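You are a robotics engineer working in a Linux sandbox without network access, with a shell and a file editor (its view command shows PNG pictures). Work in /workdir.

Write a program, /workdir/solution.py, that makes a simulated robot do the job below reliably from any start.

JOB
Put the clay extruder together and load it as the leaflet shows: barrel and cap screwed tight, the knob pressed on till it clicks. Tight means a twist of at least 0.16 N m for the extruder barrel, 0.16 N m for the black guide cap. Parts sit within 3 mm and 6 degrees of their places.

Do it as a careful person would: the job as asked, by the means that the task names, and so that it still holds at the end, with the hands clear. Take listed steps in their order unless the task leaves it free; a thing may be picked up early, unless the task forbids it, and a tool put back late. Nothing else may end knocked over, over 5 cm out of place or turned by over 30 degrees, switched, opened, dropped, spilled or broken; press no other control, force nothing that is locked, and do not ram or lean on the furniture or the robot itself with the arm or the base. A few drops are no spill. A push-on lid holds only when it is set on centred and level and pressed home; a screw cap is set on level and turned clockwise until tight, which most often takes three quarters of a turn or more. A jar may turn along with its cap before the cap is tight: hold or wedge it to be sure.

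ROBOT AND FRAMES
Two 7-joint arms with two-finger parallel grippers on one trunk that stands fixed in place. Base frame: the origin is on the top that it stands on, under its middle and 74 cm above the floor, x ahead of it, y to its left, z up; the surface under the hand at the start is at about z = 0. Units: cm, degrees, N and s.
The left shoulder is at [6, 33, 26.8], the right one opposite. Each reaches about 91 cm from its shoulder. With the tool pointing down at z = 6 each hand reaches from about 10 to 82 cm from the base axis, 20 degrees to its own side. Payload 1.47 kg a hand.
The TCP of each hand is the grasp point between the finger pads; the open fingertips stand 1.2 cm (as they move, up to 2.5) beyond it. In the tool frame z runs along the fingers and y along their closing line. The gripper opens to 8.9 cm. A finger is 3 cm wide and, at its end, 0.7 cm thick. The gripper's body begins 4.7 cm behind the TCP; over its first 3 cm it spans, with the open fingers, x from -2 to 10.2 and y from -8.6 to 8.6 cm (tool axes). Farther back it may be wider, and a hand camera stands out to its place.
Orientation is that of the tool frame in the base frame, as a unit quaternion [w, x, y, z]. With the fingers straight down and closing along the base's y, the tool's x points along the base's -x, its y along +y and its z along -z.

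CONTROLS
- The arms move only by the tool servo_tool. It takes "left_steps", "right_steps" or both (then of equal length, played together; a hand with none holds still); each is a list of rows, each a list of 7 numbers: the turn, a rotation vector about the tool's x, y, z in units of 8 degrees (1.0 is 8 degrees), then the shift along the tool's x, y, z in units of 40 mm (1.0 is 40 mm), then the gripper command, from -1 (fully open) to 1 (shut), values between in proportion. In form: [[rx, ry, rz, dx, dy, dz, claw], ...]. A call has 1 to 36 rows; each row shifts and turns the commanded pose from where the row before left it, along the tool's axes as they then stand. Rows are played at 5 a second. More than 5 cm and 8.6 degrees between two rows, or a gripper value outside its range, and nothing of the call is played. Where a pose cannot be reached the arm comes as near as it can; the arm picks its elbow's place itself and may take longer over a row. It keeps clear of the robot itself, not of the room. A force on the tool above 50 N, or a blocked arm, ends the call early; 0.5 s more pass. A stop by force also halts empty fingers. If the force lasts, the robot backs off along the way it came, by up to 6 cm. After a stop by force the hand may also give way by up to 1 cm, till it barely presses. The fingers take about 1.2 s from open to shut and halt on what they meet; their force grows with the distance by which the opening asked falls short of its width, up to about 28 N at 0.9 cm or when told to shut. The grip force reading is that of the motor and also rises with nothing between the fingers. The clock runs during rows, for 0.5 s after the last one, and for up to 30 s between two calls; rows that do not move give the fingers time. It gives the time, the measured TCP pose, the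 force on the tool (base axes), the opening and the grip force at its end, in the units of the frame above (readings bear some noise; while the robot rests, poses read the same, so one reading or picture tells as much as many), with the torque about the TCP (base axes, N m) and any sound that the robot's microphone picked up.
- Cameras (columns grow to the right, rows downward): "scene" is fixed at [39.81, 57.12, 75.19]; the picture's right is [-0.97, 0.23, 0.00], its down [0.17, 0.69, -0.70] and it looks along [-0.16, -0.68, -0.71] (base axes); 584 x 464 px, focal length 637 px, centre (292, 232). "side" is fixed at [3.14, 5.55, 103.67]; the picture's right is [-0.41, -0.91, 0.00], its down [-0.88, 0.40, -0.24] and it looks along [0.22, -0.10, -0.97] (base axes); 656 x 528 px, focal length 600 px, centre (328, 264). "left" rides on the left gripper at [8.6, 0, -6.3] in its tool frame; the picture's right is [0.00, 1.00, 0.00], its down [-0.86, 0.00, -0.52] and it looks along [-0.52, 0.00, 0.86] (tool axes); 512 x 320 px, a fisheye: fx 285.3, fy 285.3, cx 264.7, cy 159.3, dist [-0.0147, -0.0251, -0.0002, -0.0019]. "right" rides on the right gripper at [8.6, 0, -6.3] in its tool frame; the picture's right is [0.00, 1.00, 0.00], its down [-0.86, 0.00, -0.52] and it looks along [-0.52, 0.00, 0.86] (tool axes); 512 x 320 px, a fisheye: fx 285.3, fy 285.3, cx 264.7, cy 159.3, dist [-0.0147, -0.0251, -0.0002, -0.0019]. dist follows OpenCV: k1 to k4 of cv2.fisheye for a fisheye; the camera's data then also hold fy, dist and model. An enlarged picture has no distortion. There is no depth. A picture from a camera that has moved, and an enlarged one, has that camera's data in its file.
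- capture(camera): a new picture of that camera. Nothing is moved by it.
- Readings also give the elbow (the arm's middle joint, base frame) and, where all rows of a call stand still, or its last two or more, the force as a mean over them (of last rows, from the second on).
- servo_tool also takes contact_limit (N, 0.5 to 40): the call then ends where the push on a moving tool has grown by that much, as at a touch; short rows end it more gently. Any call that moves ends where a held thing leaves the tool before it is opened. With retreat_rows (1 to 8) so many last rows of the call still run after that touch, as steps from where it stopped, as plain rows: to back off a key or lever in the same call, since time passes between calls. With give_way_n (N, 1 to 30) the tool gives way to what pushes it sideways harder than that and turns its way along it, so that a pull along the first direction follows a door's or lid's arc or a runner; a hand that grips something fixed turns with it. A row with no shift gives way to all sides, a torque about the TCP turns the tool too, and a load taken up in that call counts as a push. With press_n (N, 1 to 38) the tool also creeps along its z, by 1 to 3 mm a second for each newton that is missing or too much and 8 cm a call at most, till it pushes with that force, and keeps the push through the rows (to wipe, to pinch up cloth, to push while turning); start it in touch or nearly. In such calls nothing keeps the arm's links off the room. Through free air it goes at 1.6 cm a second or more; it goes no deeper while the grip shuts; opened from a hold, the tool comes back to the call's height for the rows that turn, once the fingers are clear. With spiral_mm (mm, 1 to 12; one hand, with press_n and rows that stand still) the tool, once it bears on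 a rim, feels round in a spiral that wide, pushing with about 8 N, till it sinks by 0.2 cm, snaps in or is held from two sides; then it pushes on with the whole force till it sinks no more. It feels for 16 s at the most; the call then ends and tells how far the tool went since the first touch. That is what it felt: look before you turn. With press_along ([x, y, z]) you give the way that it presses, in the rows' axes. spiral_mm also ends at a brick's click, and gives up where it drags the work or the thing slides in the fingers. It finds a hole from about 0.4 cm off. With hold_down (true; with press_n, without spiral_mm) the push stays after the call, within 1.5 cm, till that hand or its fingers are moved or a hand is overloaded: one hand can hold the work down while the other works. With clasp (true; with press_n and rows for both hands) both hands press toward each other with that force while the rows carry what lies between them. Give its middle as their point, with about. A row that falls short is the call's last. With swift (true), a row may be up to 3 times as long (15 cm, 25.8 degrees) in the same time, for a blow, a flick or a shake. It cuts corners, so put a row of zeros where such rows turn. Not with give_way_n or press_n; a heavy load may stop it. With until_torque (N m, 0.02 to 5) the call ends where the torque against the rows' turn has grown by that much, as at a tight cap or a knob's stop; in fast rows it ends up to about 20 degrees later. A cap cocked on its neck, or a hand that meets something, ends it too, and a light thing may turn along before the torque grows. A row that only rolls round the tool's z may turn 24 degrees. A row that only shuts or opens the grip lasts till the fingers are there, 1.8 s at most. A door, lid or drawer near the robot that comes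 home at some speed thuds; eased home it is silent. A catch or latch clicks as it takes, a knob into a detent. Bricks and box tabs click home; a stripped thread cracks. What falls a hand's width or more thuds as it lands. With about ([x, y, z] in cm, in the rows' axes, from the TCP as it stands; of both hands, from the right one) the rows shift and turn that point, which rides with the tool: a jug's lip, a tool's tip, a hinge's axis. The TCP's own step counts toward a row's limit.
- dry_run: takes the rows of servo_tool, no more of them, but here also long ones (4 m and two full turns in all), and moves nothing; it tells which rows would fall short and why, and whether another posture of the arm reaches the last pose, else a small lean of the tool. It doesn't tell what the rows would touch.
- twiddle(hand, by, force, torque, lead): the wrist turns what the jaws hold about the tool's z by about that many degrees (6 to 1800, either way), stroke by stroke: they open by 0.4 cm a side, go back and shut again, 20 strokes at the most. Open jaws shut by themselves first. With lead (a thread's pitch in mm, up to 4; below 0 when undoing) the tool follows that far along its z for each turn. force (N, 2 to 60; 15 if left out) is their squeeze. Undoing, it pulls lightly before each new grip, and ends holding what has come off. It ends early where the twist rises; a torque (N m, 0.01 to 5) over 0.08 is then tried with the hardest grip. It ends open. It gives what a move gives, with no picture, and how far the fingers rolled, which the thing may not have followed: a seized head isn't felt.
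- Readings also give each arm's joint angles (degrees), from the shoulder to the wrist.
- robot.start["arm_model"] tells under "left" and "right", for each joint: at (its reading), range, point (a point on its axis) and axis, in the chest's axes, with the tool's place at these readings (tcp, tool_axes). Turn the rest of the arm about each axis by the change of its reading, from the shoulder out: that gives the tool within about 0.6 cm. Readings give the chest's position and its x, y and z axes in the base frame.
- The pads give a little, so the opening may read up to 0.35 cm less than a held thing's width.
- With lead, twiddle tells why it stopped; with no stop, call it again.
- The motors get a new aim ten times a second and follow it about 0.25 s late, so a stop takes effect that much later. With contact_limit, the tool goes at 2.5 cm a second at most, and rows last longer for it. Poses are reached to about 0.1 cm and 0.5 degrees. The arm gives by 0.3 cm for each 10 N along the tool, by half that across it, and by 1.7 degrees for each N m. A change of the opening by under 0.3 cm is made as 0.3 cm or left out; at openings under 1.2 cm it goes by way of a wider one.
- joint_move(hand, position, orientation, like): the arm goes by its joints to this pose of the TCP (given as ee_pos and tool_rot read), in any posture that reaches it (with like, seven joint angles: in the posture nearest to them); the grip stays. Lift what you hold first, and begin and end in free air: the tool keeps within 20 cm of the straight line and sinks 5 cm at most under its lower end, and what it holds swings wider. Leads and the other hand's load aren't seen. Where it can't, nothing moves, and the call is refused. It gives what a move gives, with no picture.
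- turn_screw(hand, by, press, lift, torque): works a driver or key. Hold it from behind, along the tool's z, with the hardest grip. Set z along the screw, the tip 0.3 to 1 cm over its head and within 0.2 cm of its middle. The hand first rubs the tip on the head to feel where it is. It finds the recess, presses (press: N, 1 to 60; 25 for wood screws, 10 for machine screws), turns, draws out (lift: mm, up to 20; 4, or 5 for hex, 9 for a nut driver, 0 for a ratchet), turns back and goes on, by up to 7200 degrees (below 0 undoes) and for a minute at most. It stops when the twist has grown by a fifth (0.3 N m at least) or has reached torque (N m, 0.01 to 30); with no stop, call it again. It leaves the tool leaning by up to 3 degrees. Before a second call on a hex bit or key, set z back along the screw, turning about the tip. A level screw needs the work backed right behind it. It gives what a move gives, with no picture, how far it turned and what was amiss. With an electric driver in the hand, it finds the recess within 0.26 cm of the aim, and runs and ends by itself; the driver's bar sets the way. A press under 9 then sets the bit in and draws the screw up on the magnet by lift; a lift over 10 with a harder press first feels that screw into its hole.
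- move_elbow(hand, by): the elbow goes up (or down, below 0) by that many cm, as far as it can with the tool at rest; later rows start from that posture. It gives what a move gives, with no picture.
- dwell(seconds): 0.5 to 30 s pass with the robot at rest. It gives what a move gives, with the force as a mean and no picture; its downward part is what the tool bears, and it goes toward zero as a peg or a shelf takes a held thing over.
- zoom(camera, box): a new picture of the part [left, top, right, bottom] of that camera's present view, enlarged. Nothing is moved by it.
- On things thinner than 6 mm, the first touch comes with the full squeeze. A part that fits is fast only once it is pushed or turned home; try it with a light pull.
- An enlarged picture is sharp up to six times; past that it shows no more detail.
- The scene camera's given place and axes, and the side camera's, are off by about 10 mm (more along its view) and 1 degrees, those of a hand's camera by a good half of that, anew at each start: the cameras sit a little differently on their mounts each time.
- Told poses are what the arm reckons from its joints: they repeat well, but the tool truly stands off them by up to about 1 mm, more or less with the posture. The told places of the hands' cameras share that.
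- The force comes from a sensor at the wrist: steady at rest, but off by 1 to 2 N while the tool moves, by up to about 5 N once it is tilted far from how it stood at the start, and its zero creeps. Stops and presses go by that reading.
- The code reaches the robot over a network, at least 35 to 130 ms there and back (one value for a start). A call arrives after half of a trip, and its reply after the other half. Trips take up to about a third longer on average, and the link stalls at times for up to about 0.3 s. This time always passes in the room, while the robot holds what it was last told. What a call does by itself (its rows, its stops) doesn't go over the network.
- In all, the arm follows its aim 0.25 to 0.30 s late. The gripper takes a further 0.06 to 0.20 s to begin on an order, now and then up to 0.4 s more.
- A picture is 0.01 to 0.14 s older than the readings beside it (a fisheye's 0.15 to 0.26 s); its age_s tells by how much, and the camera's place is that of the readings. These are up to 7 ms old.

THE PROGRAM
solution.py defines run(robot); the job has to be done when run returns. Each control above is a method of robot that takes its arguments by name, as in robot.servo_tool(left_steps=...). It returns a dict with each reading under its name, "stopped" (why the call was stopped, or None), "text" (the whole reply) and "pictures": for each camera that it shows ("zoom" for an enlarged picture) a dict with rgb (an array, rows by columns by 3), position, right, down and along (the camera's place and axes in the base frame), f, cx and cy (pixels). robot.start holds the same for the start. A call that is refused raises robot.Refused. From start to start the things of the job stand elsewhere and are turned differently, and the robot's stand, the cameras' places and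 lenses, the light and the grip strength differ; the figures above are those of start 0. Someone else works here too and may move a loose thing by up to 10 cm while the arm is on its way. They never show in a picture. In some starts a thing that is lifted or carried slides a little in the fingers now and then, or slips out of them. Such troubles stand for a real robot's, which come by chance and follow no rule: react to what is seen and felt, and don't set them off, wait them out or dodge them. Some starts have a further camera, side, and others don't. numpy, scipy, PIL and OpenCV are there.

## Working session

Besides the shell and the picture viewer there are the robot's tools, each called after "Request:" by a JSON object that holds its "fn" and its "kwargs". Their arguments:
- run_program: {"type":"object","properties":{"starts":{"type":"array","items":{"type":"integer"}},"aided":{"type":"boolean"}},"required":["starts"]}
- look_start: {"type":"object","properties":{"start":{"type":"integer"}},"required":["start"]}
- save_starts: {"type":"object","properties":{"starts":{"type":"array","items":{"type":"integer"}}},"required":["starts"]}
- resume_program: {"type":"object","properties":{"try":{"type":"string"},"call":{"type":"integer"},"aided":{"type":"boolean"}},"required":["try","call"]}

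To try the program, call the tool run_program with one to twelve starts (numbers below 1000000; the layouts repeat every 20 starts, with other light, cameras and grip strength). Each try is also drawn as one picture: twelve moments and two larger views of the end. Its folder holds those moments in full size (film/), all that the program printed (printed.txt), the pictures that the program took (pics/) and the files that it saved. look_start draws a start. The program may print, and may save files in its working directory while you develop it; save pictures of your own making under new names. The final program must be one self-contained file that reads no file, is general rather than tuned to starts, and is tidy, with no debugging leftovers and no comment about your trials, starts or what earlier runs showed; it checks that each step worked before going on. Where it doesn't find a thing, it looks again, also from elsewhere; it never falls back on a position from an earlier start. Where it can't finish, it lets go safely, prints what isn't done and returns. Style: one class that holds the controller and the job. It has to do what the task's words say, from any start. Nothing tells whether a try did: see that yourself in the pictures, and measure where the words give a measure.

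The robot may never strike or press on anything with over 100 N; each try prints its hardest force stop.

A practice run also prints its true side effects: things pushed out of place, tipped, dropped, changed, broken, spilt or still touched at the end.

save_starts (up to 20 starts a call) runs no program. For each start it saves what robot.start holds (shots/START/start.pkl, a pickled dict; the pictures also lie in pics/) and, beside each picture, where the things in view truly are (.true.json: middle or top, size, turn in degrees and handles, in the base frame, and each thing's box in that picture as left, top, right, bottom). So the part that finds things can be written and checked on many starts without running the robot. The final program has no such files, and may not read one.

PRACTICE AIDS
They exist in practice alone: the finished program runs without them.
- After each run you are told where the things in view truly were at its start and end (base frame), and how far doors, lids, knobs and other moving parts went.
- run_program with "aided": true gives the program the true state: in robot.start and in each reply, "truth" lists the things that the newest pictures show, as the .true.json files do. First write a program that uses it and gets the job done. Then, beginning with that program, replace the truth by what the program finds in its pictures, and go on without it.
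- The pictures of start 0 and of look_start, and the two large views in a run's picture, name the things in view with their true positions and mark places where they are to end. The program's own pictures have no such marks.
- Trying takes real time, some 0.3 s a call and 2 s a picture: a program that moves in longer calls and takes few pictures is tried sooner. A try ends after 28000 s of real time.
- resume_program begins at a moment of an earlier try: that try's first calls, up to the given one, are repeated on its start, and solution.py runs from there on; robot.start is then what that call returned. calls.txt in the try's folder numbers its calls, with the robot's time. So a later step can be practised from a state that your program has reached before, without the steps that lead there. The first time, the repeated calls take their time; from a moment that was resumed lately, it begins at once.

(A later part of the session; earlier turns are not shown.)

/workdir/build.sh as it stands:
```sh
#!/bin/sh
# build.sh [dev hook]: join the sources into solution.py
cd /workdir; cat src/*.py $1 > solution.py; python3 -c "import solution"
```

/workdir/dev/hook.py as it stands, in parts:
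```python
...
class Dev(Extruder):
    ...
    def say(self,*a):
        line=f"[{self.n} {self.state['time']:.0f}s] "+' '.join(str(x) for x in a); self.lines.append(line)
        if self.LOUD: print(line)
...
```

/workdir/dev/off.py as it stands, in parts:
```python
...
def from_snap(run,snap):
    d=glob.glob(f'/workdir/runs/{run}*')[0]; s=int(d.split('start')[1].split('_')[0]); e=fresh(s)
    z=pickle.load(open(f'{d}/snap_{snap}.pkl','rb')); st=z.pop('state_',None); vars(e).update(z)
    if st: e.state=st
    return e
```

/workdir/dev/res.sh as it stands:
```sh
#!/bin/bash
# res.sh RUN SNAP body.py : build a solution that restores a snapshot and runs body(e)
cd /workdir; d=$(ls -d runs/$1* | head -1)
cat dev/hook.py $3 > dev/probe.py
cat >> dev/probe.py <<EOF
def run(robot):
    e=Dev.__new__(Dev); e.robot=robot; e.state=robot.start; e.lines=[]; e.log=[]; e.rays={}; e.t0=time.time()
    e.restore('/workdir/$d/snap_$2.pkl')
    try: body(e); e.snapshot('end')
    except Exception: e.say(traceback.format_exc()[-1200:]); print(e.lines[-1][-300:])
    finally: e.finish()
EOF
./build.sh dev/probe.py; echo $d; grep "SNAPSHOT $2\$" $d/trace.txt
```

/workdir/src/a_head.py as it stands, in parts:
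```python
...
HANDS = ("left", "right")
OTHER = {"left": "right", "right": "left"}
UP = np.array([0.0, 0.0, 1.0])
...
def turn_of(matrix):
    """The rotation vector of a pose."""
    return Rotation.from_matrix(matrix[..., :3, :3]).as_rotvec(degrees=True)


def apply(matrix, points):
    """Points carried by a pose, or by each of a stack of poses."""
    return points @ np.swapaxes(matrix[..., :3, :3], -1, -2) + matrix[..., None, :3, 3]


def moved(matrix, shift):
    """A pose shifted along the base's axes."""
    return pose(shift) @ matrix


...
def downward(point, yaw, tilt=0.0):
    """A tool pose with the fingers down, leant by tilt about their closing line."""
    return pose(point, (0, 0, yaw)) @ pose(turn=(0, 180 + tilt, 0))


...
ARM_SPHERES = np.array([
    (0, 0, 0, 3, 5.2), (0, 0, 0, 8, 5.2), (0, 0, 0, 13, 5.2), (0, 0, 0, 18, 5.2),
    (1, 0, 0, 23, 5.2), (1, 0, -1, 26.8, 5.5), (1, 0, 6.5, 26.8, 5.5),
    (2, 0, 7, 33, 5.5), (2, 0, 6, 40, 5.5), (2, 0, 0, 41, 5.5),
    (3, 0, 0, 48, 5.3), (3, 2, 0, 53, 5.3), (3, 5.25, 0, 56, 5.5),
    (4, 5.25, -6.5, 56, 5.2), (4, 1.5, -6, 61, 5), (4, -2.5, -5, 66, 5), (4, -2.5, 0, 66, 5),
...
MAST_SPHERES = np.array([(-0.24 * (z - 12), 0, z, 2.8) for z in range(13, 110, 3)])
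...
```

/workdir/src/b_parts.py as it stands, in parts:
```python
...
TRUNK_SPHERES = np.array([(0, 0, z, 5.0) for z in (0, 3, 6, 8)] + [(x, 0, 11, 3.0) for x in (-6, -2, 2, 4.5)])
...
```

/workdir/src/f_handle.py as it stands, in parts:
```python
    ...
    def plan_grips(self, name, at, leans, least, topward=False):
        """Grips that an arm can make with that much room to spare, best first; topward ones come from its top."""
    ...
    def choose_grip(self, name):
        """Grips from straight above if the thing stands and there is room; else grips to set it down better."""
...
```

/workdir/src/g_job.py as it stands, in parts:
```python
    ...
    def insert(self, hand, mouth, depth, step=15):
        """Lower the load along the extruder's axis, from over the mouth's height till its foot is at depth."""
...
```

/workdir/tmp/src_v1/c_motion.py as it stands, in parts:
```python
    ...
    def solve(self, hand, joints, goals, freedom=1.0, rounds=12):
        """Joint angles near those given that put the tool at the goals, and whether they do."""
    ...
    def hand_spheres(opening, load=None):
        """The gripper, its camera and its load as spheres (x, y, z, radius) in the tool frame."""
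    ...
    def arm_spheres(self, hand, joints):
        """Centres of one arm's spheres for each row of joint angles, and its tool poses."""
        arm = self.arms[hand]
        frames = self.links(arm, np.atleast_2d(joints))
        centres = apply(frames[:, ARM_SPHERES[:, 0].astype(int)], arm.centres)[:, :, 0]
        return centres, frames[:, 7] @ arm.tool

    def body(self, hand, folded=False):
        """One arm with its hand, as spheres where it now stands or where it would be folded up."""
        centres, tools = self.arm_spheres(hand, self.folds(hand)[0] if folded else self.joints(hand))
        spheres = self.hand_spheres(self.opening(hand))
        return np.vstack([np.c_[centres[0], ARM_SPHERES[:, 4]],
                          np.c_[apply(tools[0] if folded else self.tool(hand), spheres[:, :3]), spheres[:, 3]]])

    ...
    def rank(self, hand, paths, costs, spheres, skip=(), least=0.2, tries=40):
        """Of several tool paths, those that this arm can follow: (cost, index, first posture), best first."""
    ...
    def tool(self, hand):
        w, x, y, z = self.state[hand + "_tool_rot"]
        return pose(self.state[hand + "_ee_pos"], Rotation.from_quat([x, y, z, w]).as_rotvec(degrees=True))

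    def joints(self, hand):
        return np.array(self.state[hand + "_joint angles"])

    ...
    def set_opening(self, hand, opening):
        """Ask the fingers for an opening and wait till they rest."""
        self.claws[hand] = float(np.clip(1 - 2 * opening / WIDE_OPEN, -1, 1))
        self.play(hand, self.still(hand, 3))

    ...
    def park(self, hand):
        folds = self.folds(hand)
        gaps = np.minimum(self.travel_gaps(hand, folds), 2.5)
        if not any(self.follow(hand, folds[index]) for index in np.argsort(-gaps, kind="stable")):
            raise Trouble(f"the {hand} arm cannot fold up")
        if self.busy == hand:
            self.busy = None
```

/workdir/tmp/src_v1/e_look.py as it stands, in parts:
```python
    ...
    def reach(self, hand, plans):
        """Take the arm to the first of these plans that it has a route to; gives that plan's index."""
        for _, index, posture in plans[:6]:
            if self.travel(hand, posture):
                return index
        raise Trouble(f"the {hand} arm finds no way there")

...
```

Request:
{"fn": "run_program", "kwargs": {"starts": [46,47,48,49,50,51,52,53,54,55,56,57], "aided": true}}

```text
start 46: the program ran to its end; ended at 672 s after 286 calls; force stops 0; side effects: none; picture: runs/025_start46/film.png
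truly, at the start (base frame, cm): catch dish middle [41.9, 32.0, 0.9], turned 39.0 degrees; red die middle [21.3, -7.8, 0.7], turned -44.0 degrees; brown clay plug middle [17.4, 9.1, 1.2], turned 79.0 degrees; white clay plug middle [39.8, -18.0, 1.2], turned 106.0 degrees; plunger middle [42.9, 5.3, 3.4], turned 100.0 degrees; extruder barrel middle [18.8, 22.0, 2.5], turned -7.0 degrees; black guide cap middle [31.4, -23.9, 0.8], turned -149.0 degrees; orange palm knob middle [17.7, -20.9, 1.1], turned -60.0 degrees; clay extruder leaflet middle [61.8, -8.4, 13.3], turned -78.0 degrees; yellow die middle [27.5, 30.0, 0.7], turned -90.0 degrees; green die middle [26.5, 16.0, 0.7], turned -90.0 degrees
truly, at the end (base frame, cm): catch dish middle [30.6, 1.0, 1.7], turned -90.0 degrees; red die middle [32.6, 1.0, 7.0], turned 0.0 degrees; brown clay plug middle [32.5, 1.1, 8.9], turned 83.0 degrees; white clay plug middle [32.4, 1.0, 11.3], turned 114.0 degrees; plunger middle [32.5, 1.0, 15.9], turned 115.0 degrees; extruder barrel middle [32.5, 1.0, 10.0], turned -54.0 degrees; black guide cap middle [32.5, 1.0, 14.0], turned -146.0 degrees; orange palm knob middle [32.5, 1.0, 19.6], turned -45.0 degrees
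Once more: the die stops 0.3 cm too high.

start 47: the program ran to its end; ended at 713 s after 298 calls; force stops 0; side effects: none; picture: runs/025_start47/film.png
truly, at the start (base frame, cm): catch dish middle [26.4, 17.7, 0.9], turned 144.0 degrees; red die middle [11.2, -5.3, 0.7], turned 12.0 degrees; brown clay plug middle [42.5, -28.1, 1.2], turned -96.0 degrees; white clay plug middle [46.9, -42.7, 1.2], turned -115.0 degrees; plunger middle [47.7, -32.7, 3.4], turned -169.0 degrees; extruder barrel middle [24.6, -2.8, 2.5], turned 2.0 degrees; black guide cap middle [34.4, -48.8, 0.8], turned -43.0 degrees; orange palm knob middle [22.2, -41.4, 1.1], turned 27.0 degrees; clay extruder leaflet middle [55.0, 0.0, 13.3], turned -59.0 degrees; green die middle [18.0, -8.8, 0.7], turned -45.0 degrees; yellow die middle [8.8, 1.8, 0.7], turned -45.0 degrees
truly, at the end (base frame, cm): catch dish middle [31.5, -16.5, 1.7], turned 135.0 degrees; brown clay plug middle [33.0, -15.2, 8.9], turned -64.0 degrees; white clay plug middle [33.0, -15.2, 11.3], turned -55.0 degrees; plunger middle [32.9, -15.2, 15.9], turned -124.0 degrees; extruder barrel middle [32.9, -15.2, 10.0], turned -160.0 degrees; black guide cap middle [32.9, -15.2, 14.0], turned 21.0 degrees; orange palm knob middle [32.9, -15.2, 19.6], turned 10.0 degrees

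start 48: the program ran to its end; ended at 731 s after 317 calls; force stops 0; side effects: none; picture: runs/025_start48/film.png
truly, at the start (base frame, cm): catch dish middle [46.0, 30.5, 0.9], turned -71.0 degrees; red die middle [17.0, 7.4, 0.7], turned -114.0 degrees; brown clay plug middle [17.6, -4.3, 1.2], turned 111.0 degrees; white clay plug middle [36.3, -29.1, 1.2], turned 13.0 degrees; plunger middle [18.9, -26.6, 3.4], turned -132.0 degrees; extruder barrel middle [39.9, -7.9, 2.5], turned -30.0 degrees; black guide cap middle [42.5, 7.7, 0.8], turned 113.0 degrees; orange palm knob middle [28.7, -11.4, 1.1], turned 28.0 degrees; green die middle [26.5, 16.0, 0.7], turned -90.0 degrees; yellow die middle [27.5, 30.0, 0.7], turned -90.0 degrees; clay extruder leaflet middle [60.3, -11.6, 13.3], turned -84.0 degrees
truly, at the end (base frame, cm): catch dish middle [30.5, 1.1, 1.7], turned 90.0 degrees; red die middle [32.5, 1.0, 7.0], turned -180.0 degrees; brown clay plug middle [32.5, 1.0, 8.9], turned 95.0 degrees; white clay plug middle [32.4, 1.0, 11.3], turned 10.0 degrees; plunger middle [32.5, 1.0, 15.9], turned -71.0 degrees; extruder barrel middle [32.5, 1.0, 10.0], turned 40.0 degrees; black guide cap middle [32.5, 1.0, 14.0], turned 114.0 degrees; orange palm knob middle [32.5, 1.0, 19.6], turned 28.0 degrees
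Once more: the left hand was stopped in row 5 (left hand): the held thing left the tool; the commanded pose is now the measured one.

start 49: the program ran to its end; ended at 789 s after 338 calls; force stops 0; side effects: none; picture: runs/025_start49/film.png
truly, at the start (base frame, cm): catch dish middle [22.7, 31.9, 0.9], turned 56.0 degrees; red die middle [36.9, -2.7, 0.7], turned -39.0 degrees; brown clay plug middle [11.3, 2.2, 1.2], turned 177.0 degrees; white clay plug middle [20.0, -36.9, 1.2], turned -168.0 degrees; plunger middle [35.3, -21.2, 3.4], turned -58.0 degrees; extruder barrel middle [36.3, 9.2, 2.5], turned 13.0 degrees; black guide cap middle [32.0, -32.1, 0.8], turned 46.0 degrees; orange palm knob middle [6.0, -15.8, 1.1], turned -138.0 degrees; clay extruder leaflet middle [56.7, -9.3, 13.3], turned -85.0 degrees; green die middle [21.5, 6.0, 0.7], turned -90.0 degrees; yellow die middle [22.5, 20.0, 0.7], turned -90.0 degrees
truly, at the end (base frame, cm): catch dish middle [25.6, -9.0, 1.7], turned -90.0 degrees; red die middle [27.6, -9.0, 7.0], turned -90.0 degrees; brown clay plug middle [27.4, -8.9, 8.9], turned -113.0 degrees; white clay plug middle [27.5, -8.9, 11.3], turned 159.0 degrees; plunger middle [27.5, -9.0, 15.9], turned -58.0 degrees; extruder barrel middle [27.5, -9.0, 10.0], turned -49.0 degrees; black guide cap middle [27.5, -9.0, 14.0], turned 48.0 degrees; orange palm knob middle [27.5, -9.0, 19.6], turned -108.0 degrees

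start 50: the program ran to its end; ended at 674 s after 276 calls; force stops 0; side effects: none; picture: runs/025_start50/film.png
truly, at the start (base frame, cm): catch dish middle [41.3, 14.2, 0.9], turned 154.0 degrees; red die middle [43.4, -1.2, 0.7], turned -28.0 degrees; brown clay plug middle [41.0, -12.8, 1.2], turned -79.0 degrees; white clay plug middle [25.3, -22.9, 1.2], turned 80.0 degrees; plunger middle [39.2, -20.8, 3.4], turned 155.0 degrees; extruder barrel middle [33.0, 33.2, 2.5], turned -27.0 degrees; black guide cap middle [11.7, -4.2, 0.8], turned -112.0 degrees; orange palm knob middle [17.6, -29.3, 1.1], turned -75.0 degrees; clay extruder leaflet middle [60.4, 5.1, 13.3], turned -83.0 degrees; green die middle [26.5, 11.0, 0.7], turned -90.0 degrees; yellow die middle [27.5, 25.0, 0.7], turned -90.0 degrees
truly, at the end (base frame, cm): catch dish middle [30.6, -4.1, 1.7], turned 90.0 degrees; red die middle [32.5, -4.0, 7.0], turned -90.0 degrees; brown clay plug middle [32.5, -4.0, 8.9], turned -173.0 degrees; white clay plug middle [32.6, -4.0, 11.3], turned 82.0 degrees; plunger middle [32.5, -4.0, 15.9], turned 156.0 degrees; extruder barrel middle [32.5, -4.0, 10.0], turned -3.0 degrees; black guide cap middle [32.5, -4.0, 14.0], turned 134.0 degrees; orange palm knob middle [17.6, -29.3, 1.1], turned -75.0 degrees; green die middle [26.5, 11.0, 0.7], turned -90.0 degrees
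Once more: the barrel is not under the hand.
Once more: the left hand falls short.
^^^^^^^^^^^^^^^^^^^^^^^^^^^^^^^^^^^^^^^^^^^^^^^^^^^^^^^^^^^^^^^
  File "solution.py", line 530, in move
    raise Trouble(f"the {hand} hand falls short")
<run_path>.Trouble: the left hand falls short

start 51: the program ran to its end; ended at 578 s after 314 calls; force stops 0; side effects: none; picture: runs/025_start51/film.png
truly, at the start (base frame, cm): catch dish middle [41.2, 38.4, 0.9], turned 35.0 degrees; red die middle [11.4, 25.3, 0.7], turned 122.0 degrees; brown clay plug middle [49.9, 1.7, 1.2], turned 106.0 degrees; white clay plug middle [41.0, -14.5, 1.2], turned -91.0 degrees; plunger middle [23.0, -3.2, 3.4], turned 16.0 degrees; extruder barrel middle [43.4, 18.6, 2.5], turned 3.0 degrees; black guide cap middle [23.2, -11.6, 0.8], turned 30.0 degrees; orange palm knob middle [31.5, -29.8, 1.1], turned -78.0 degrees; clay extruder leaflet middle [63.3, 0.8, 13.3], turned -90.0 degrees; yellow die middle [27.5, 35.0, 0.7], turned -90.0 degrees; green die middle [26.5, 21.0, 0.7], turned -90.0 degrees
truly, at the end (base frame, cm): catch dish middle [30.5, 6.1, 1.7], turned -90.0 degrees; red die middle [11.4, 25.3, 0.7], turned 122.0 degrees; brown clay plug middle [49.9, 1.7, 1.2], turned 106.0 degrees; white clay plug middle [41.0, -14.5, 1.2], turned -91.0 degrees; plunger middle [23.0, -3.2, 3.4], turned 16.0 degrees; extruder barrel middle [43.4, 18.6, 2.5], turned 3.0 degrees; black guide cap middle [23.2, -11.6, 0.8], turned 30.0 degrees; orange palm knob middle [31.5, -29.8, 1.1], turned -78.0 degrees; green die middle [26.5, 21.0, 0.7], turned -90.0 degrees; yellow die middle [27.5, 35.0, 0.7], turned -90.0 degrees
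Once more: the die does not stay where it is seen.
Once more: the die does not stay where it is seen.
Once more: the die does not stay where it is seen.
Once more: the die does not stay where it is seen.
Once more: the die does not stay where it is seen.
   self.install(name, fit)
    ~~~~~~~~~~~~^^^^^^^^^^^
  File "solution.py", line 1393, in install
    raise Trouble(f"the {name} could not be fitted")
<run_path>.Trouble: the die could not be fitted

start 52: the program ran to its end; ended at 668 s after 287 calls; force stops 0; side effects: none; picture: runs/025_start52/film.png
truly, at the start (base frame, cm): catch dish middle [41.0, 28.6, 0.9], turned -66.0 degrees; red die middle [13.5, 11.4, 0.7], turned -39.0 degrees; brown clay plug middle [22.2, -26.5, 1.2], turned 94.0 degrees; white clay plug middle [10.3, -0.5, 1.2], turned 132.0 degrees; plunger middle [31.1, 15.1, 3.4], turned 84.0 degrees; extruder barrel middle [40.2, 2.2, 2.5], turned 95.0 degrees; black guide cap middle [25.5, -19.2, 0.8], turned -135.0 degrees; orange palm knob middle [27.2, -35.0, 1.1], turned -36.0 degrees; clay extruder leaflet middle [58.4, -3.1, 13.3], turned -99.0 degrees; green die middle [21.5, 11.0, 0.7], turned -90.0 degrees; yellow die middle [22.5, 25.0, 0.7], turned -90.0 degrees
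truly, at the end (base frame, cm): catch dish middle [25.6, -4.0, 1.7], turned -90.0 degrees; red die middle [27.5, -4.1, 7.0], turned -90.0 degrees; brown clay plug middle [27.5, -4.0, 8.9], turned 124.0 degrees; white clay plug middle [27.6, -3.9, 11.3], turned -136.0 degrees; plunger middle [27.5, -4.0, 15.9], turned 84.0 degrees; extruder barrel middle [27.5, -4.0, 10.0], turned 38.0 degrees; black guide cap middle [27.5, -4.0, 14.0], turned -133.0 degrees; orange palm knob middle [27.5, -4.0, 19.6], turned -36.0 degrees

start 53: the program ran to its end; ended at 723 s after 325 calls; force stops 0; side effects: none; picture: runs/025_start53/film.png
truly, at the start (base frame, cm): catch dish middle [27.7, 40.8, 0.9], turned 129.0 degrees; red die middle [29.0, -1.9, 0.7], turned 86.0 degrees; brown clay plug middle [14.4, -12.4, 1.2], turned 81.0 degrees; white clay plug middle [13.0, -21.2, 1.2], turned -140.0 degrees; plunger middle [6.8, 10.6, 3.4], turned 171.0 degrees; extruder barrel middle [31.4, 17.2, 2.5], turned 102.0 degrees; black guide cap middle [27.1, -13.2, 0.8], turned -40.0 degrees; orange palm knob middle [18.4, -28.9, 1.1], turned -67.0 degrees; clay extruder leaflet middle [51.2, 2.7, 13.3], turned -90.0 degrees; yellow die middle [17.5, 35.0, 0.7], turned -90.0 degrees; green die middle [16.5, 21.0, 0.7], turned -90.0 degrees
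truly, at the end (base frame, cm): catch dish middle [20.6, 5.9, 1.7], turned -90.0 degrees; red die middle [22.5, 6.0, 7.0], turned 0.0 degrees; brown clay plug middle [22.5, 6.0, 8.9], turned 83.0 degrees; white clay plug middle [22.6, 6.0, 11.3], turned -135.0 degrees; plunger middle [22.5, 6.0, 15.9], turned 156.0 degrees; extruder barrel middle [22.5, 6.0, 10.0], turned -57.0 degrees; black guide cap middle [22.5, 6.0, 14.0], turned -41.0 degrees; orange palm knob middle [22.5, 6.0, 19.6], turned 143.0 degrees
Once more: the brown plug is not under the hand.

start 54: the program ran to its end; ended at 731 s after 310 calls; force stops 0; side effects: none; picture: runs/025_start54/film.png
truly, at the start (base frame, cm): catch dish middle [36.9, 30.7, 0.9], turned -100.0 degrees; red die middle [17.3, -3.1, 0.7], turned -68.0 degrees; brown clay plug middle [23.2, 12.5, 1.2], turned -89.0 degrees; white clay plug middle [40.9, -41.9, 1.2], turned 179.0 degrees; plunger middle [17.1, -10.9, 3.4], turned 79.0 degrees; extruder barrel middle [20.2, -19.5, 2.5], turned -60.0 degrees; black guide cap middle [30.9, -33.9, 0.8], turned 114.0 degrees; orange palm knob middle [44.4, -33.9, 1.1], turned 55.0 degrees; clay extruder leaflet middle [54.5, -6.5, 13.3], turned -102.0 degrees; yellow die middle [27.5, 20.0, 0.7], turned -90.0 degrees; green die middle [26.5, 6.0, 0.7], turned -90.0 degrees
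truly, at the end (base frame, cm): catch dish middle [30.6, -9.0, 1.7], turned -90.0 degrees; red die middle [32.5, -9.0, 7.0], turned -90.0 degrees; brown clay plug middle [32.5, -9.0, 8.9], turned -87.0 degrees; white clay plug middle [32.5, -9.0, 11.3], turned -116.0 degrees; plunger middle [32.5, -9.0, 15.9], turned 80.0 degrees; extruder barrel middle [32.5, -9.0, 10.0], turned 39.0 degrees; black guide cap middle [32.5, -9.0, 14.0], turned 117.0 degrees; orange palm knob middle [32.5, -9.0, 19.6], turned 132.0 degrees
Once more: joint_move was refused (it found no way there; nothing moved).
Once more: the left hand was stopped in row 6 (left hand): the held thing left the tool; the commanded pose is now the measured one.

start 55: the program ran to its end; ended at 331 s after 189 calls; force stops 0; side effects: none; picture: runs/025_start55/film.png
truly, at the start (base frame, cm): catch dish middle [47.6, 44.4, 0.9], turned -65.0 degrees; red die middle [43.5, 22.1, 0.7], turned 168.0 degrees; brown clay plug middle [38.4, -8.3, 1.2], turned 73.0 degrees; white clay plug middle [47.2, -11.0, 1.2], turned -122.0 degrees; plunger middle [38.0, -1.8, 3.4], turned 174.0 degrees; extruder barrel middle [15.9, 22.6, 2.5], turned 41.0 degrees; black guide cap middle [22.4, -0.7, 0.8], turned -114.0 degrees; orange palm knob middle [14.6, -3.8, 1.1], turned -121.0 degrees; green die middle [26.5, 26.0, 0.7], turned -90.0 degrees; yellow die middle [27.5, 40.0, 0.7], turned -90.0 degrees; clay extruder leaflet middle [63.0, 11.8, 13.3], turned -94.0 degrees
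truly, at the end (base frame, cm): catch dish middle [30.6, 11.0, 1.7], turned 90.0 degrees; red die middle [32.6, 11.1, 7.0], turned 180.0 degrees; brown clay plug middle [38.4, -8.3, 1.2], turned 73.0 degrees; white clay plug middle [47.2, -11.0, 1.2], turned -122.0 degrees; plunger middle [38.0, -1.8, 3.4], turned 174.0 degrees; extruder barrel middle [15.9, 22.6, 2.5], turned 41.0 degrees; black guide cap middle [22.4, -0.7, 0.8], turned -114.0 degrees; orange palm knob middle [14.6, -3.8, 1.1], turned -121.0 degrees; green die middle [26.5, 26.0, 0.7], turned -90.0 degrees; yellow die middle [27.5, 40.0, 0.7], turned -90.0 degrees
Once more: the barrel is not under the hand.
Once more: the right hand falls short.
Once more: the right hand falls short.
Once more: the right hand falls short.
Once more: the right hand falls short.
self.install(name, fit)
    ~~~~~~~~~~~~^^^^^^^^^^^
  File "solution.py", line 1393, in install
    raise Trouble(f"the {name} could not be fitted")
<run_path>.Trouble: the barrel could not be fitted

start 56: the program ran to its end; ended at 576 s after 336 calls; force stops 0; side effects: none; picture: runs/025_start56/film.png
truly, at the start (base frame, cm): catch dish middle [46.4, 40.5, 0.9], turned 164.0 degrees; red die middle [10.3, 24.4, 0.7], turned -19.0 degrees; brown clay plug middle [39.9, 20.9, 1.2], turned 81.0 degrees; white clay plug middle [30.1, -11.0, 1.2], turned -76.0 degrees; plunger middle [44.4, -25.0, 3.4], turned 102.0 degrees; extruder barrel middle [34.5, 32.2, 2.5], turned -94.0 degrees; black guide cap middle [20.9, -32.1, 0.8], turned -10.0 degrees; orange palm knob middle [21.5, -12.6, 1.1], turned -131.0 degrees; green die middle [26.5, 21.0, 0.7], turned -90.0 degrees; clay extruder leaflet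 middle [58.4, 3.3, 13.3], turned -96.0 degrees; yellow die middle [27.5, 35.0, 0.7], turned -90.0 degrees
truly, at the end (base frame, cm): catch dish middle [30.6, 5.9, 1.7], turned -90.0 degrees; red die middle [10.3, 24.4, 0.7], turned -19.0 degrees; brown clay plug middle [39.9, 20.9, 1.2], turned 81.0 degrees; white clay plug middle [30.1, -11.0, 1.2], turned -76.0 degrees; plunger middle [44.4, -25.0, 3.4], turned 102.0 degrees; extruder barrel middle [34.5, 32.2, 2.5], turned -94.0 degrees; black guide cap middle [20.9, -32.1, 0.8], turned -10.0 degrees; orange palm knob middle [21.5, -12.6, 1.1], turned -131.0 degrees; green die middle [26.5, 21.0, 0.7], turned -90.0 degrees; yellow die middle [27.5, 35.0, 0.7], turned -90.0 degrees
Once more: the die does not stay where it is seen.
Once more: the die does not stay where it is seen.
Once more: the die does not stay where it is seen.
Once more: the die does not stay where it is seen.
Once more: the die does not stay where it is seen.
   self.install(name, fit)
    ~~~~~~~~~~~~^^^^^^^^^^^
  File "solution.py", line 1393, in install
    raise Trouble(f"the {name} could not be fitted")
<run_path>.Trouble: the die could not be fitted

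start 57: the program ran to its end; ended at 689 s after 294 calls; force stops 0; side effects: none; picture: runs/025_start57/film.png
truly, at the start (base frame, cm): catch dish middle [38.4, 32.4, 0.9], turned -19.0 degrees; red die middle [35.7, 17.2, 0.7], turned -47.0 degrees; brown clay plug middle [38.0, -23.1, 1.2], turned 36.0 degrees; white clay plug middle [30.8, -22.2, 1.2], turned 51.0 degrees; plunger middle [41.0, 4.0, 3.4], turned 95.0 degrees; extruder barrel middle [18.9, -6.5, 2.5], turned 141.0 degrees; black guide cap middle [19.6, -32.8, 0.8], turned 119.0 degrees; orange palm knob middle [45.7, -32.6, 1.1], turned -2.0 degrees; clay extruder leaflet middle [61.1, -19.1, 13.3], turned -88.0 degrees; yellow die middle [27.5, 20.0, 0.7], turned -90.0 degrees; green die middle [26.5, 6.0, 0.7], turned -90.0 degrees
truly, at the end (base frame, cm): catch dish middle [30.6, -9.0, 1.7], turned -90.0 degrees; red die middle [32.6, -9.0, 7.0], turned -90.0 degrees; brown clay plug middle [32.5, -8.9, 8.9], turned 48.0 degrees; white clay plug middle [32.6, -8.9, 11.3], turned 50.0 degrees; plunger middle [32.5, -9.0, 15.9], turned 95.0 degrees; extruder barrel middle [32.5, -9.0, 10.0], turned 26.0 degrees; black guide cap middle [32.5, -9.0, 14.0], turned 75.0 degrees; orange palm knob middle [32.5, -9.0, 19.6], turned 23.0 degrees
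```

```bash
cd /workdir; for s in 50 55; do echo == $s; grep -B8 -A4 -m1 "TROUBLE.*short" runs/025_start$s/trace.txt | cut -c1-330; done; echo == 51; grep -E "hover|MOVED|surveyed" runs/025_start51/trace.txt | cut -c1-200 | head -8;  echo == 56; grep -E "hover|MOVED|surveyed" runs/025_start56/trace.txt | cut -c1-200 | head -6; echo == 46; grep -B6 -A1 TROUBLE runs/025_start46/trace.txt | cut -c1-230; echo == 54;  grep -B3 -A2 TROUBLE runs/025_start54/trace.txt | cut -c1-230
```

```text
== 50
[264 656s] inspect cap q 0.78 err [ 0.01 -0.01 -0.  ] true z 14.0 tilt 0 yaw 134.0 vs 0
[264 656s] check cap [-0.06 -0.06 13.2 ] [-0.1  0.3 -0. ] q 0.78
[264 656s] SNAPSHOT knob
[267 662s]   ~ servo l 3 [-14.84 -25.31  13.73] yaw 59.7 [0.2  0.11] F [0.3, 0.0, 0.3] [0.01, 0.06, -0.01] o 5.64 0.1 
[268 662s] hover knob left cost 9.9 yaw 60 lean (0, 0) score 0.91 err [ 0.06 -0.03  0.  ] true z 1.1 tilt 0 yaw -75.0 vs 0
[269 665s]   ~ servo l 4 [-14.85 -25.34  10.18] yaw 59.7 [0.2  0.11] F [0.2, 0.1, 0.6] [-0.01, 0.03, -0.01] o 5.64 0.1 {'left hand out of reach, approached as far as the arm can': "row 2 (row 2: the arm would meet the robot's body; short by 1.8 cm and 0.0 degrees)"} miss [0.1  0.02 4.57]
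[270 666s]   ~ servo l 3 [-14.85 -25.34  10.19] yaw 59.7 [0.2  0.11] F [0.0, -0.1, 0.7] [0.01, 0.0, -0.01] o 5.64 0.0 {'left hand out of reach, approached as far as the arm can': "row 1 (row 1: the arm would meet the robot's body; short by 2.3 cm and 0.0 degrees)"} miss [0.1  0.02 4.58]
[271 666s]   ~ servo l 3 [-14.85 -25.34  10.19] yaw 59.7 [0.2  0.11] F [0.1, 0.0, 0.6] [0.0, 0.02, 0.0] o 5.64 0.0 {'left hand out of reach, approached as far as the arm can': "row 1 (row 1: the arm would meet the robot's body; short by 2.3 cm and 0.0 degrees)"} miss [0.1  0.02 4.58]
[271 666s] TROUBLE the left hand falls short
[273 670s]   ~ servo l 3 [-14.86 -25.33  10.08] yaw 59.7 [0.2  0.11] F [0.0, -0.1, 1.0] [0.01, 0.01, -0.01] o 8.65 0.0 
[274 672s]   ~ servo l 9 [-14.9  -25.31  14.14] yaw 59.6 [0.2  0.11] F [0.0, 0.1, 0.5] [-0.01, 0.0, -0.02] o 8.65 0.1 {'left hand out of reach, approached as far as the arm can': 'row 5 (row 5: the arm would meet the other arm; short by 1.0 cm and 0.0 degrees)'} miss [-0.04  0.02 -3.94]
[275 673s]   ~ servo l 5 [-14.88 -25.31  14.11] yaw 59.7 [0.2  0.11] F [-0.3, 0.2, 0.4] [-0.02, -0.03, -0.01] o 8.65 0.0 {'left hand out of reach, approached as far as the arm can': 'row 1 (row 1: the arm would meet the other arm; short by 1.0 cm and 0.0 degrees)'} miss [-0.02  0.02 -3.97]
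[276 674s]   ~ servo l 5 [-14.88 -25.31  14.11] yaw 59.7 [0.2  0.11] F [-0.1, 0.2, 0.4] [-0.03, -0.01, -0.01] o 8.65 0.1 {'left hand out of reach, approached as far as the arm can': 'row 1 (row 1: the arm would meet the other arm; short by 1.0 cm and 0.0 degrees)'} miss [-0.02  0.02 -3.97]
== 55
[143 253s]   ~ servo r 3 [-15.49  12.71  14.36] yaw -139.3 [-24.95 -21.39] F [-0.5, -2.3, -0.2] [0.26, -0.04, -0.11] o 6.19 0.1 
[144 253s] hover barrel right cost 3.1 yaw -139 lean (-35, 0) score 0.85 err [-0.14 -0.06  0.  ] true z 2.5 tilt 95 yaw 41.0 vs -138
[145 256s]   ~ servo r 3 [-15.47  12.83   9.33] yaw -138.3 [-24.62 -21.91] F [-0.4, -2.1, -0.4] [0.24, -0.03, -0.11] o 6.19 0.0  miss [-0.06  0.03 -0.01]
[146 256s] inspect barrel q 0.26 err [-0.23 -0.13  0.01] true z 2.5 tilt 95 yaw 41.0 vs -139
[147 257s]   ~ servo r 2 [-15.49  12.68   8.89] yaw -139.1 [-24.85 -21.53] F [-0.5, -2.1, -0.3] [0.25, -0.05, -0.11] o 6.19 0.1  miss [-0.02 -0.03  0.05]
[148 260s]   ~ servo r 15 [-15.45  12.74   4.58] yaw -139.1 [-24.95 -21.58] F [-0.6, -1.9, 0.1] [0.23, -0.08, -0.09] o 6.19 0.0 {'right hand out of reach, approached as far as the arm can': "row 12 (row 12: the arm would meet the robot's body; short by 0.4 cm and 0.0 degrees)"} miss [0.02 0.03 1.24]
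[149 262s]   ~ servo r 5 [-15.44  12.75   4.6 ] yaw -139.1 [-24.85 -21.53] F [-0.6, -1.9, -0.3] [0.22, -0.06, -0.09] o 6.19 0.1 {'right hand out of reach, approached as far as the arm can': "row 2 (row 2: the arm would meet the robot's body; short by 0.3 cm and 0.0 degrees)"} miss [0.03 0.04 1.26]
[150 262s]   ~ servo r 5 [-15.45  12.75   4.6 ] yaw -139.1 [-24.85 -21.53] F [-0.3, -2.0, -0.2] [0.24, -0.03, -0.11] o 6.19 0.1 {'right hand out of reach, approached as far as the arm can': "row 1 (row 1: the arm would meet the robot's body; short by 0.3 cm and 0.0 degrees)"} miss [0.02 0.04 1.26]
[150 262s] TROUBLE the right hand falls short
[152 265s]   ~ servo r 3 [-15.45  12.75   4.6 ] yaw -139.1 [-24.85 -21.53] F [-0.4, -2.0, -0.1] [0.23, -0.04, -0.1] o 8.88 0.0 
[153 269s]   ~ servo r 10 [-15.41  12.8   12.59] yaw -138.9 [-24.83 -21.57] F [-0.2, -1.7, -0.5] [0.18, 0.0, -0.09] o 8.88 0.0  miss [ 0.04  0.05 -0.01]
[153 269s] SNAPSHOT barrel3
[155 274s]   ~ servo r 3 [-15.46  12.74  14.38] yaw -139.1 [-24.89 -21.43] F [-0.2, -1.9, -0.6] [0.2, 0.0, -0.11] o 6.19 0.1 
== 51
[78 104s] surveyed leaflet [54.    1.33  0.  ] [ 0.   0.  -1.5] dis 0.81/0.2 die 0.75/0.2 bar 0.85/0.2 bro 0.92/0.1 whi 0.91/0.4 plu 0.84/0.0 cap 0.94/0.1 kno 0.86/0.2 gre 0.88/0.1 yel 0.91/0.1
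[87 150s] hover dish left cost 3.2 yaw -237 lean (0, 0) score 0.84 err [ 0.21 -0.26  0.  ] true z 0.9 tilt 0 yaw 35.0 vs 125
[111 196s] hover die left cost 5.3 yaw -240 lean (-45, 0) score 0.00 err [-0.   -0.17  0.  ] true z 0.7 tilt 0 yaw 122.0 vs 0
[119 211s] hover die left cost 5.7 yaw -240 lean (-45, 0) score 0.00 err [ 0.07 -0.07  0.  ] true z 0.7 tilt 0 yaw 122.0 vs 0
[127 226s] hover die left cost 5.6 yaw -240 lean (-45, 0) score 0.00 err [ 0.01 -0.14  0.  ] true z 0.7 tilt 0 yaw 122.0 vs -0
[135 240s] hover die left cost 5.7 yaw -240 lean (-45, 0) score 0.00 err [ 0.03 -0.06  0.  ] true z 0.7 tilt 0 yaw 122.0 vs -0
[143 254s] hover die left cost 5.6 yaw -240 lean (-45, 0) score 0.00 err [ 0.01 -0.12  0.  ] true z 0.7 tilt 0 yaw 122.0 vs 0
[153 276s] hover die left cost 5.6 yaw -240 lean (-45, 0) score 0.00 err [-0.06 -0.16  0.  ] true z 0.7 tilt 0 yaw 122.0 vs 0
== 56
[77 93s] surveyed leaflet [48.5   3.67  0.  ] [ 0.   0.  -4.5] dis 0.83/0.6 die 0.87/0.1 bar 0.87/0.3 bro 0.95/0.1 whi 0.91/0.0 plu 0.82/0.2 cap 0.91/0.2 kno 0.89/0.2 gre 0.90/0.2 yel 0.91/0.2
[86 139s] MOVED barrel 0.63 [34.92 36.4   2.85] -> [47.89 44.01  2.85] err [11.96  8.09  0.  ] true z 2.5 tilt 95 yaw -94.0 vs 69
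[86 139s] hover dish left cost 2.6 yaw 74 lean (0, 0) score 0.00 err [0.38 0.46 0.  ] true z 0.9 tilt 0 yaw 164.0 vs 74
[90 144s] MOVED barrel 0.71 [47.89 44.01  2.85] -> [34.96 36.03  2.85] err [ 0.05 -0.14  0.  ] true z 2.5 tilt 95 yaw -94.0 vs 84
[97 154s] MOVED barrel 0.63 [35.18 37.31  2.85] -> [47.9  43.96  2.85] err [11.96  8.04  0.  ] true z 2.5 tilt 95 yaw -94.0 vs 69
[97 154s] hover dish left cost 1.6 yaw 74 lean (0, 0) score 0.00 err [0.34 0.18 0.  ] true z 0.9 tilt 0 yaw 164.0 vs 74
== 46
[118 201s] feel die q 0.75 0.75 open 3.56 d [ 0.13  0.01 -0.11] [-0.   0.   0.2] mid [0.16 0.01 2.32] err [0.04 0.16 0.11] true z 11.8 tilt 0 yaw -44.0 vs 46
[118 201s] SNAPSHOT die_held
[121 204s] feel die q 0.81 0.81 open 3.56 d [-0. -0.  0.] [-0.   0.  -0.2] mid [0.15 0.   2.33] err [0.01 0.1  0.15] true z 12.5 tilt 0 yaw 0.0 vs 90
[122 206s]   ~ servo l 6 [ 0.06  0.15 10.36] yaw 58.7 [ 0.06 -0.1 ] F [0.9, -0.3, 0.2] [0.04, 0.14, -0.01] o 3.56 28.4  miss [-0.02  0.02  0.03]
[123 209s]   ~ servo l 18 [0.1  0.08 9.74] yaw 58.7 [0. 0.] F [0.6, 0.2, 0.3] [0.02, 0.14, 0.0] o 3.56 27.9 {'stopped': "stopped in row 10 (left hand): the force on the tool changed by as much as was asked; the commanded pose now 
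[123 209s] sink left [ 0.02 -0.05  0.71] foot [ 0.02 -0.05  6.71] F [0.6, 0.2, 0.3] [0.02, 0.14, 0.0]
[123 209s] TROUBLE the die stops 0.3 cm too high
[125 214s]   ~ servo l 9 [ 0.11  0.12 17.81] yaw 58.8 [ 0.06 -0.1 ] F [0.7, -0.2, -0.3] [0.03, 0.1, 0.0] o 3.56 27.7  miss [0.   0.06 0.05]
== 54
[134 239s]   ~ servo r 3 [-11.37 -12.19   3.23] yaw -59.9 [-20.31  34.99] F [0.0, -0.3, 0.3] [0.01, -0.02, -0.04] o 4.4 27.4 
[135 242s]   ~ servo r 9 [-11.41 -12.13  14.19] yaw -59.9 [-20.31  34.99] F [0.3, -0.3, -1.6] [0.01, 0.01, -0.03] o 4.4 27.4  miss [-0.05  0.03 -0.03]
[136 242s] feel barrel q 0.59 0.59 open 4.4 d [-0.1  -0.01  0.02] [ 0.  -0.9 -0. ] mid [ 0.83 -0.01  1.96] err [-0.02  0.03 -0.13] true z 13.5 tilt 95 yaw -61.0 vs 120
[138 248s] TROUBLE joint_move was refused (it found no way there; nothing moved)
[140 253s]   ~ servo r 10 [10.78  5.96 29.29] yaw -98.0 [24.75 36.65] F [-0.1, 0.2, -1.2] [-0.08, 0.01, -0.04] o 4.4 27.6  miss [-0.08 -0.07 -0.03]
[140 253s] SNAPSHOT barrel2
--
[165 303s]   ~ servo l 11 [-10.49 -14.93   6.97] yaw -30.2 [-0.08  0.14] F [-0.5, -0.2, 0.4] [0.03, -0.07, 0.0] o 6.21 0.1  miss [0.03 0.01 0.02]
[166 305s]   ~ servo l 3 [-10.49 -14.93   6.98] yaw -30.2 [-0.08  0.14] F [-0.4, -0.3, 0.4] [0.04, -0.04, -0.01] o 4.35 27.7 
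[167 306s]   ~ servo l 9 [-10.49 -14.89  14.49] yaw -30.2 [0.03 0.11] F [-0.4, -0.2, -0.1] [0.04, -0.04, -0.01] o 1.73 1.3 {'stopped': 'stopped in row 6 (left hand): the held thing left the tool; the commanded pose is now the meas
[167 306s] TROUBLE the left hand was stopped in row 6 (left hand): the held thing left the tool; the commanded pose is now the measured one
[169 309s]   ~ servo l 3 [-10.51 -14.88  14.48] yaw -30.2 [-0.08  0.14] F [-0.4, -0.1, 0.0] [0.02, -0.05, -0.01] o 3.01 0.1 
[170 313s]   ~ servo l 9 [-10.59 -14.89  22.49] yaw -30.2 [0.03 0.11] F [-0.3, -0.2, 0.0] [0.03, -0.03, -0.01] o 3.01 0.1  miss [-0.08 -0.01  0.01]
```

```bash
cd /workdir && cat tmp/lab.py; python3 tmp/lab.py 025_start56 86 dish; cp tmp/g.png tmp/g1.png; python3 tmp/lab.py 025_start51 111 die; python3 -c "
import cv2,numpy as np
a,b=cv2.imread('tmp/g1.png'),cv2.imread('tmp/g.png'); cv2.imwrite('tmp/g.png',np.vstack([a,b]))"
```

```text
import sys; sys.path.insert(0,'dev')
from off import *
d=glob.glob(f'runs/{sys.argv[1]}*')[0]; s=int(d.split('start')[1].split('_')[0]); e=fresh(s); L=[l for l in pickle.load(open(d+'/log.pkl','rb')) if l['tag']=='update']
print(sorted({l['view']['n'] for l in L})); ims=[]
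for n in map(int,sys.argv[2].split(',')):
    l=[l for l in L if l['view']['n']==n][-1]; v=log_view(l); e.mounts=l['mounts']; e.leaflet=l['leaflet']; e.stand=l['stand']
    e.label(v); ims+=[v.rgb[...,::-1],paint(v.colours)]
    if len(sys.argv)>3:
        nm=sys.argv[3]; sc,at=e.spot(nm,[v],True); t=l['truth'].get(nm); print(n,f'{sc:.2f}',None if at is None else (at[:3,3],at[2,2].round(1)),t and (t['centre'],t['tilt']),t and e.overlap(nm,v,true_pose(nm,t))[:2])
tile(ims,2 if len(ims)<8 else 4,'tmp/g.png')
[7, 10, 13, 17, 21, 25, 29, 33, 37, 46, 49, 52, 56, 60, 64, 68, 72, 76, 86, 90, 93, 97, 101, 104, 108, 133, 137, 141, 145, 149, 153, 157, 161, 165, 171, 175, 179, 183, 187, 191, 195, 199, 203, 207, 213, 217, 221, 225, 229, 233, 237, 241, 245, 249, 255, 259, 263, 267, 271, 275, 279, 283, 287, 291, 297, 301, 305, 309, 313, 317, 321, 325, 329, 333]
86 0.87 (array([46.38, 40.43,  0.  ]), np.float64(1.0)) ([46.4, 40.5, 0.9], 0) (np.float64(0.9887760038703435), np.float64(0.5))
[8, 11, 14, 18, 22, 26, 30, 34, 38, 47, 50, 53, 57, 61, 65, 69, 73, 77, 87, 111, 115, 119, 123, 127, 131, 135, 139, 143, 149, 153, 157, 161, 165, 169, 173, 177, 181, 185, 191, 195, 199, 203, 207, 211, 215, 219, 223, 227, 233, 237, 241, 245, 249, 253, 257, 261, 265, 269, 275, 279, 283, 287, 291, 295, 299, 303, 307, 311]
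111 0.00 None ([11.4, 25.3, 0.7], 0) (np.float64(0.9491525423728814), np.float64(0.048274320094312775))
```

View /workdir/tmp/g.png

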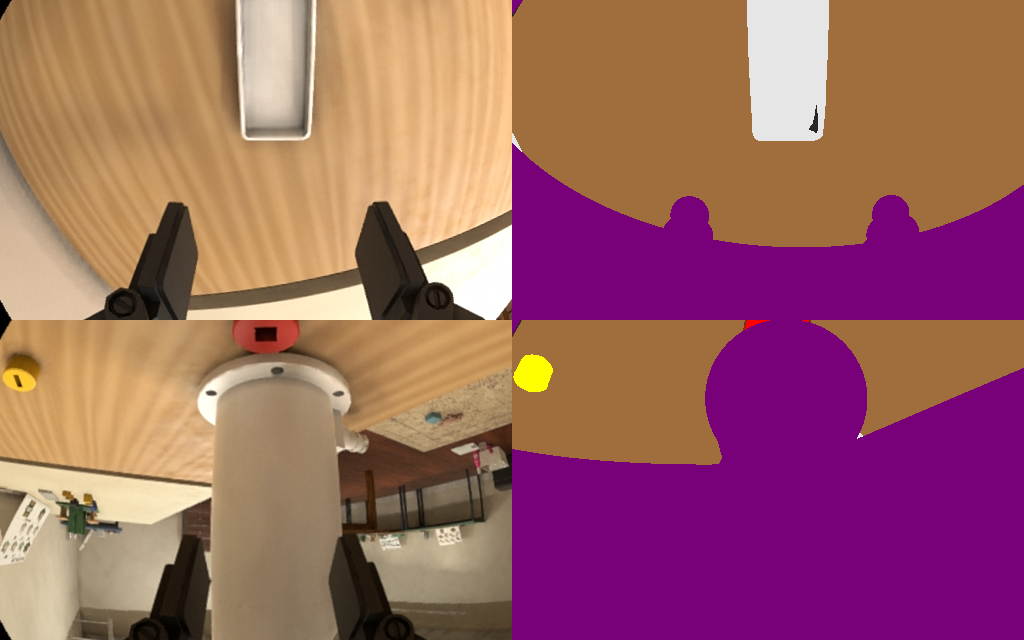

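```bash
cd /workdir && sed -n '268,276p' runs/025_start50/calls.txt | cut -c1-200; cat > tmp/t6.py <<'EOF'
import sys; sys.path.insert(0,'tmp')
from t2 import *
def report(e,h,j,tag):
    c,tools=e.arm_spheres(h,j); c=c[0]; r=ARM_SPHERES[:,4]; link=ARM_SPHERES[:,0]
    hs=e.hand_spheres(6); C=np.vstack([c,apply(tools[0],hs[:,:3])]); R=np.r_[r,hs[:,3]]; LK=np.r_[link,np.full(len(hs),7)]
    for nm,o in (('mast',MAST_SPHERES),('other',e.body(OTHER[h])),('trunk',TRUNK_SPHERES)):
        D=np.linalg.norm(C[:,None]-o[:,:3],axis=2)-R[:,None]-o[:,3]; i,k=np.unravel_index(D.argmin(),D.shape)
        print(tag,nm,f'{D.min():.1f} link',LK[i],C[i],o[k])
e=from_snap('025_start55','barrel3'); h='right'; T=e.tool(h)
j,_=e.solve(h,[e.joints(h)],np.array([moved(T,UP*(4.6-T[2,3]))])); print(j); report(e,h,j,'55')
e=from_snap('025_start50','knob'); h='left'; print(e.busy)
P=e.choose_grip('knob')
for p in P[:3]: print(p.hand,p.cost,p.posture)
p=P[0]
for z in (10.19,14.1):
    T=p.grip.tool; j,_=e.solve(h,[p.posture],np.array([moved(T,UP*(z-T[2,3]))])); report(e,h,j,f'50 {z}')
for p in e.plan_grips('knob',e.things['knob'],[(t,0) for t in (15,-15,30,-30)],0.2)[:4]: print(p.hand,p.cost,p.grip.lean)
EOF
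python3 tmp/t6.py; grep -h "out of reach" runs/02[45]*/trace.txt | grep -o "the arm would[^;]*\|joint[^;]*" | sort | uniq -c; grep -c "out of reach" runs/02[45]*/trace.txt | grep -v ":0"
```

```text
268 662.3 s capture
269 664.8 s servo_tool
270 665.7 s servo_tool
271 666.5 s servo_tool
272 667.6 s dwell
273 669.7 s servo_tool
274 672.1 s servo_tool
275 673.0 s servo_tool
276 673.9 s servo_tool
[[70.29 63.31  2.53 50.38 15.11 96.89 28.73]]
55 mast 13.0 link 3.0 [15.37 -6.15 35.23] [-4.56  0.   31.    2.8 ]
55 other 2.6 link 7.0 [15.01 30.79  8.88] [ 5.99 32.99  8.    5.2 ]
55 trunk 18.8 link 3.0 [15.37 -6.15 35.23] [ 4.5  0.  11.   3. ]
left
left 9.919675200769094 [ 39.79  56.4   64.92  77.21 -50.69  77.18 -15.29]
left 10.257185540201299 [ 39.78  56.4   64.92  77.22 -50.69  77.17  -0.29]
left 11.408735662321249 [ 39.77  56.39  64.93  77.25 -50.68  77.16 149.72]
50 10.19 mast 17.8 link 2.0 [ 5.59 24.24 30.02] [-3.84  0.   28.    2.8 ]
50 10.19 other 1.0 link 7.0 [ 13.16 -37.23  18.39] [  6.01 -32.99  18.     5.2 ]
50 10.19 trunk 22.3 link 2.0 [ 5.59 24.24 30.02] [ 4.5  0.  11.   3. ]
50 14.1 mast 17.9 link 2.0 [ 5.46 24.34 30.26] [-3.84  0.   28.    2.8 ]
50 14.1 other 1.0 link 7.0 [ 13.16 -37.23  22.3 ] [  6.01 -32.99  23.     5.2 ]
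50 14.1 trunk 22.6 link 2.0 [ 5.46 24.34 30.26] [ 4.5  0.  11.   3. ]
left 2.4833541124205816 (30, 0)
left 2.6361847702654813 (30, 0)
left 2.801931691323715 (30, 0)
left 3.296978621136527 (-15, 0)
      3 the arm would meet the other arm
     14 the arm would meet the robot's body
runs/025_start50/trace.txt:6
runs/025_start55/trace.txt:11
```

```bash
cd /workdir && cat > tmp/b.py <<'EOF'
def body(e):
    import re
    out=[]; h='left'
    for s in HANDS: e.park(s)
    for name,centre in (('other',e.arms['right'].foot),('own',e.arms['left'].foot),('mast',np.zeros(3))):
      for yaw in range(0,360,45):
        base=np.array(centre)+(np.array([22,8,0]) if name=='other' else np.array([24,-10,0]) if name=='own' else np.array([24,0,0]))
        T=downward(base+UP*22,yaw)
        try: e.reach(h,e.rank(h,[[T]],[0],e.hand_spheres(6)))
        except Trouble as x: e.say(name,yaw,x); continue
        e.set_opening(h,6); T=e.tool(h)
        for z,tilt in ((3,0),(14,0),(3,30),(3,-30)):
            way=(centre-base)/np.linalg.norm(centre-base); goals=[downward(base+UP*z,yaw,tilt)]; goals+=[moved(goals[0],way*k*0.8) for k in range(1,30)]
            rows=[]; A=T
            for G in goals:
                D=np.linalg.inv(A)@G; rows.append([*(turn_of(D)/8).tolist(),*(D[:3,3]/4).tolist(),e.claws[h]]); A=G
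            r=e.robot.dry_run(left_steps=rows); out.append((name,yaw,z,tilt,goals,e.joints(h),r['text']))
    pickle.dump(out,open('guard.pkl','wb')); print(out[0][-1][-900:]); print({k:v for k,v in r.items() if k!='text'})
EOF
bash dev/res.sh 025_start55 dish tmp/b.py
```

```text
runs/025_start55
[78 107s] SNAPSHOT dish
```

Request:
{"fn": "resume_program", "kwargs": {"try": "025_start55", "call": 78}}

```text
start 55: the program ran to its end; ended at 214 s after 155 calls; force stops 0; side effects: none; picture: runs/026_start55/film.png
truly, at the start (base frame, cm): catch dish middle [47.6, 44.4, 0.9], turned -65.0 degrees; red die middle [43.5, 22.1, 0.7], turned 168.0 degrees; brown clay plug middle [38.4, -8.3, 1.2], turned 73.0 degrees; white clay plug middle [47.2, -11.0, 1.2], turned -122.0 degrees; plunger middle [38.0, -1.8, 3.4], turned 174.0 degrees; extruder barrel middle [15.9, 22.6, 2.5], turned 41.0 degrees; black guide cap middle [22.4, -0.7, 0.8], turned -114.0 degrees; orange palm knob middle [14.6, -3.8, 1.1], turned -121.0 degrees; green die middle [26.5, 26.0, 0.7], turned -90.0 degrees; yellow die middle [27.5, 40.0, 0.7], turned -90.0 degrees; clay extruder leaflet middle [63.0, 11.8, 13.3], turned -94.0 degrees
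truly, at the end (base frame, cm): catch dish middle [47.6, 44.4, 0.9], turned -65.0 degrees; red die middle [43.5, 22.1, 0.7], turned 168.0 degrees; brown clay plug middle [38.4, -8.3, 1.2], turned 73.0 degrees; white clay plug middle [47.2, -11.0, 1.2], turned -122.0 degrees; plunger middle [38.0, -1.8, 3.4], turned 174.0 degrees; extruder barrel middle [15.9, 22.6, 2.5], turned 41.0 degrees; black guide cap middle [22.4, -0.7, 0.8], turned -114.0 degrees; orange palm knob middle [14.6, -3.8, 1.1], turned -121.0 degrees; green die middle [26.5, 26.0, 0.7], turned -90.0 degrees; clay extruder leaflet middle [63.0, 11.8, 13.3], turned -94.0 degrees
left hand would fall short: row 10, 11, 12, 13, 14, 15, 16, 17, 18, 19, 20, 21, 22, 23, 24, 25, 26, 27, 28, 29, 30 (row 10: the arm would meet the robot's body; short by 0.6 cm and 0.0 degrees; no clear posture reaches the last pose from here)
{'stopped': None, 'left hand would fall short': "row 18, 19, 20, 21, 22, 23, 24, 25, 26, 27, 28, 29, 30 (row 18: the arm would meet the robot's body; short by 0.6 cm and 0.0 degrees; no clear posture reaches the last pose from here)", 'pictures': {}}
```

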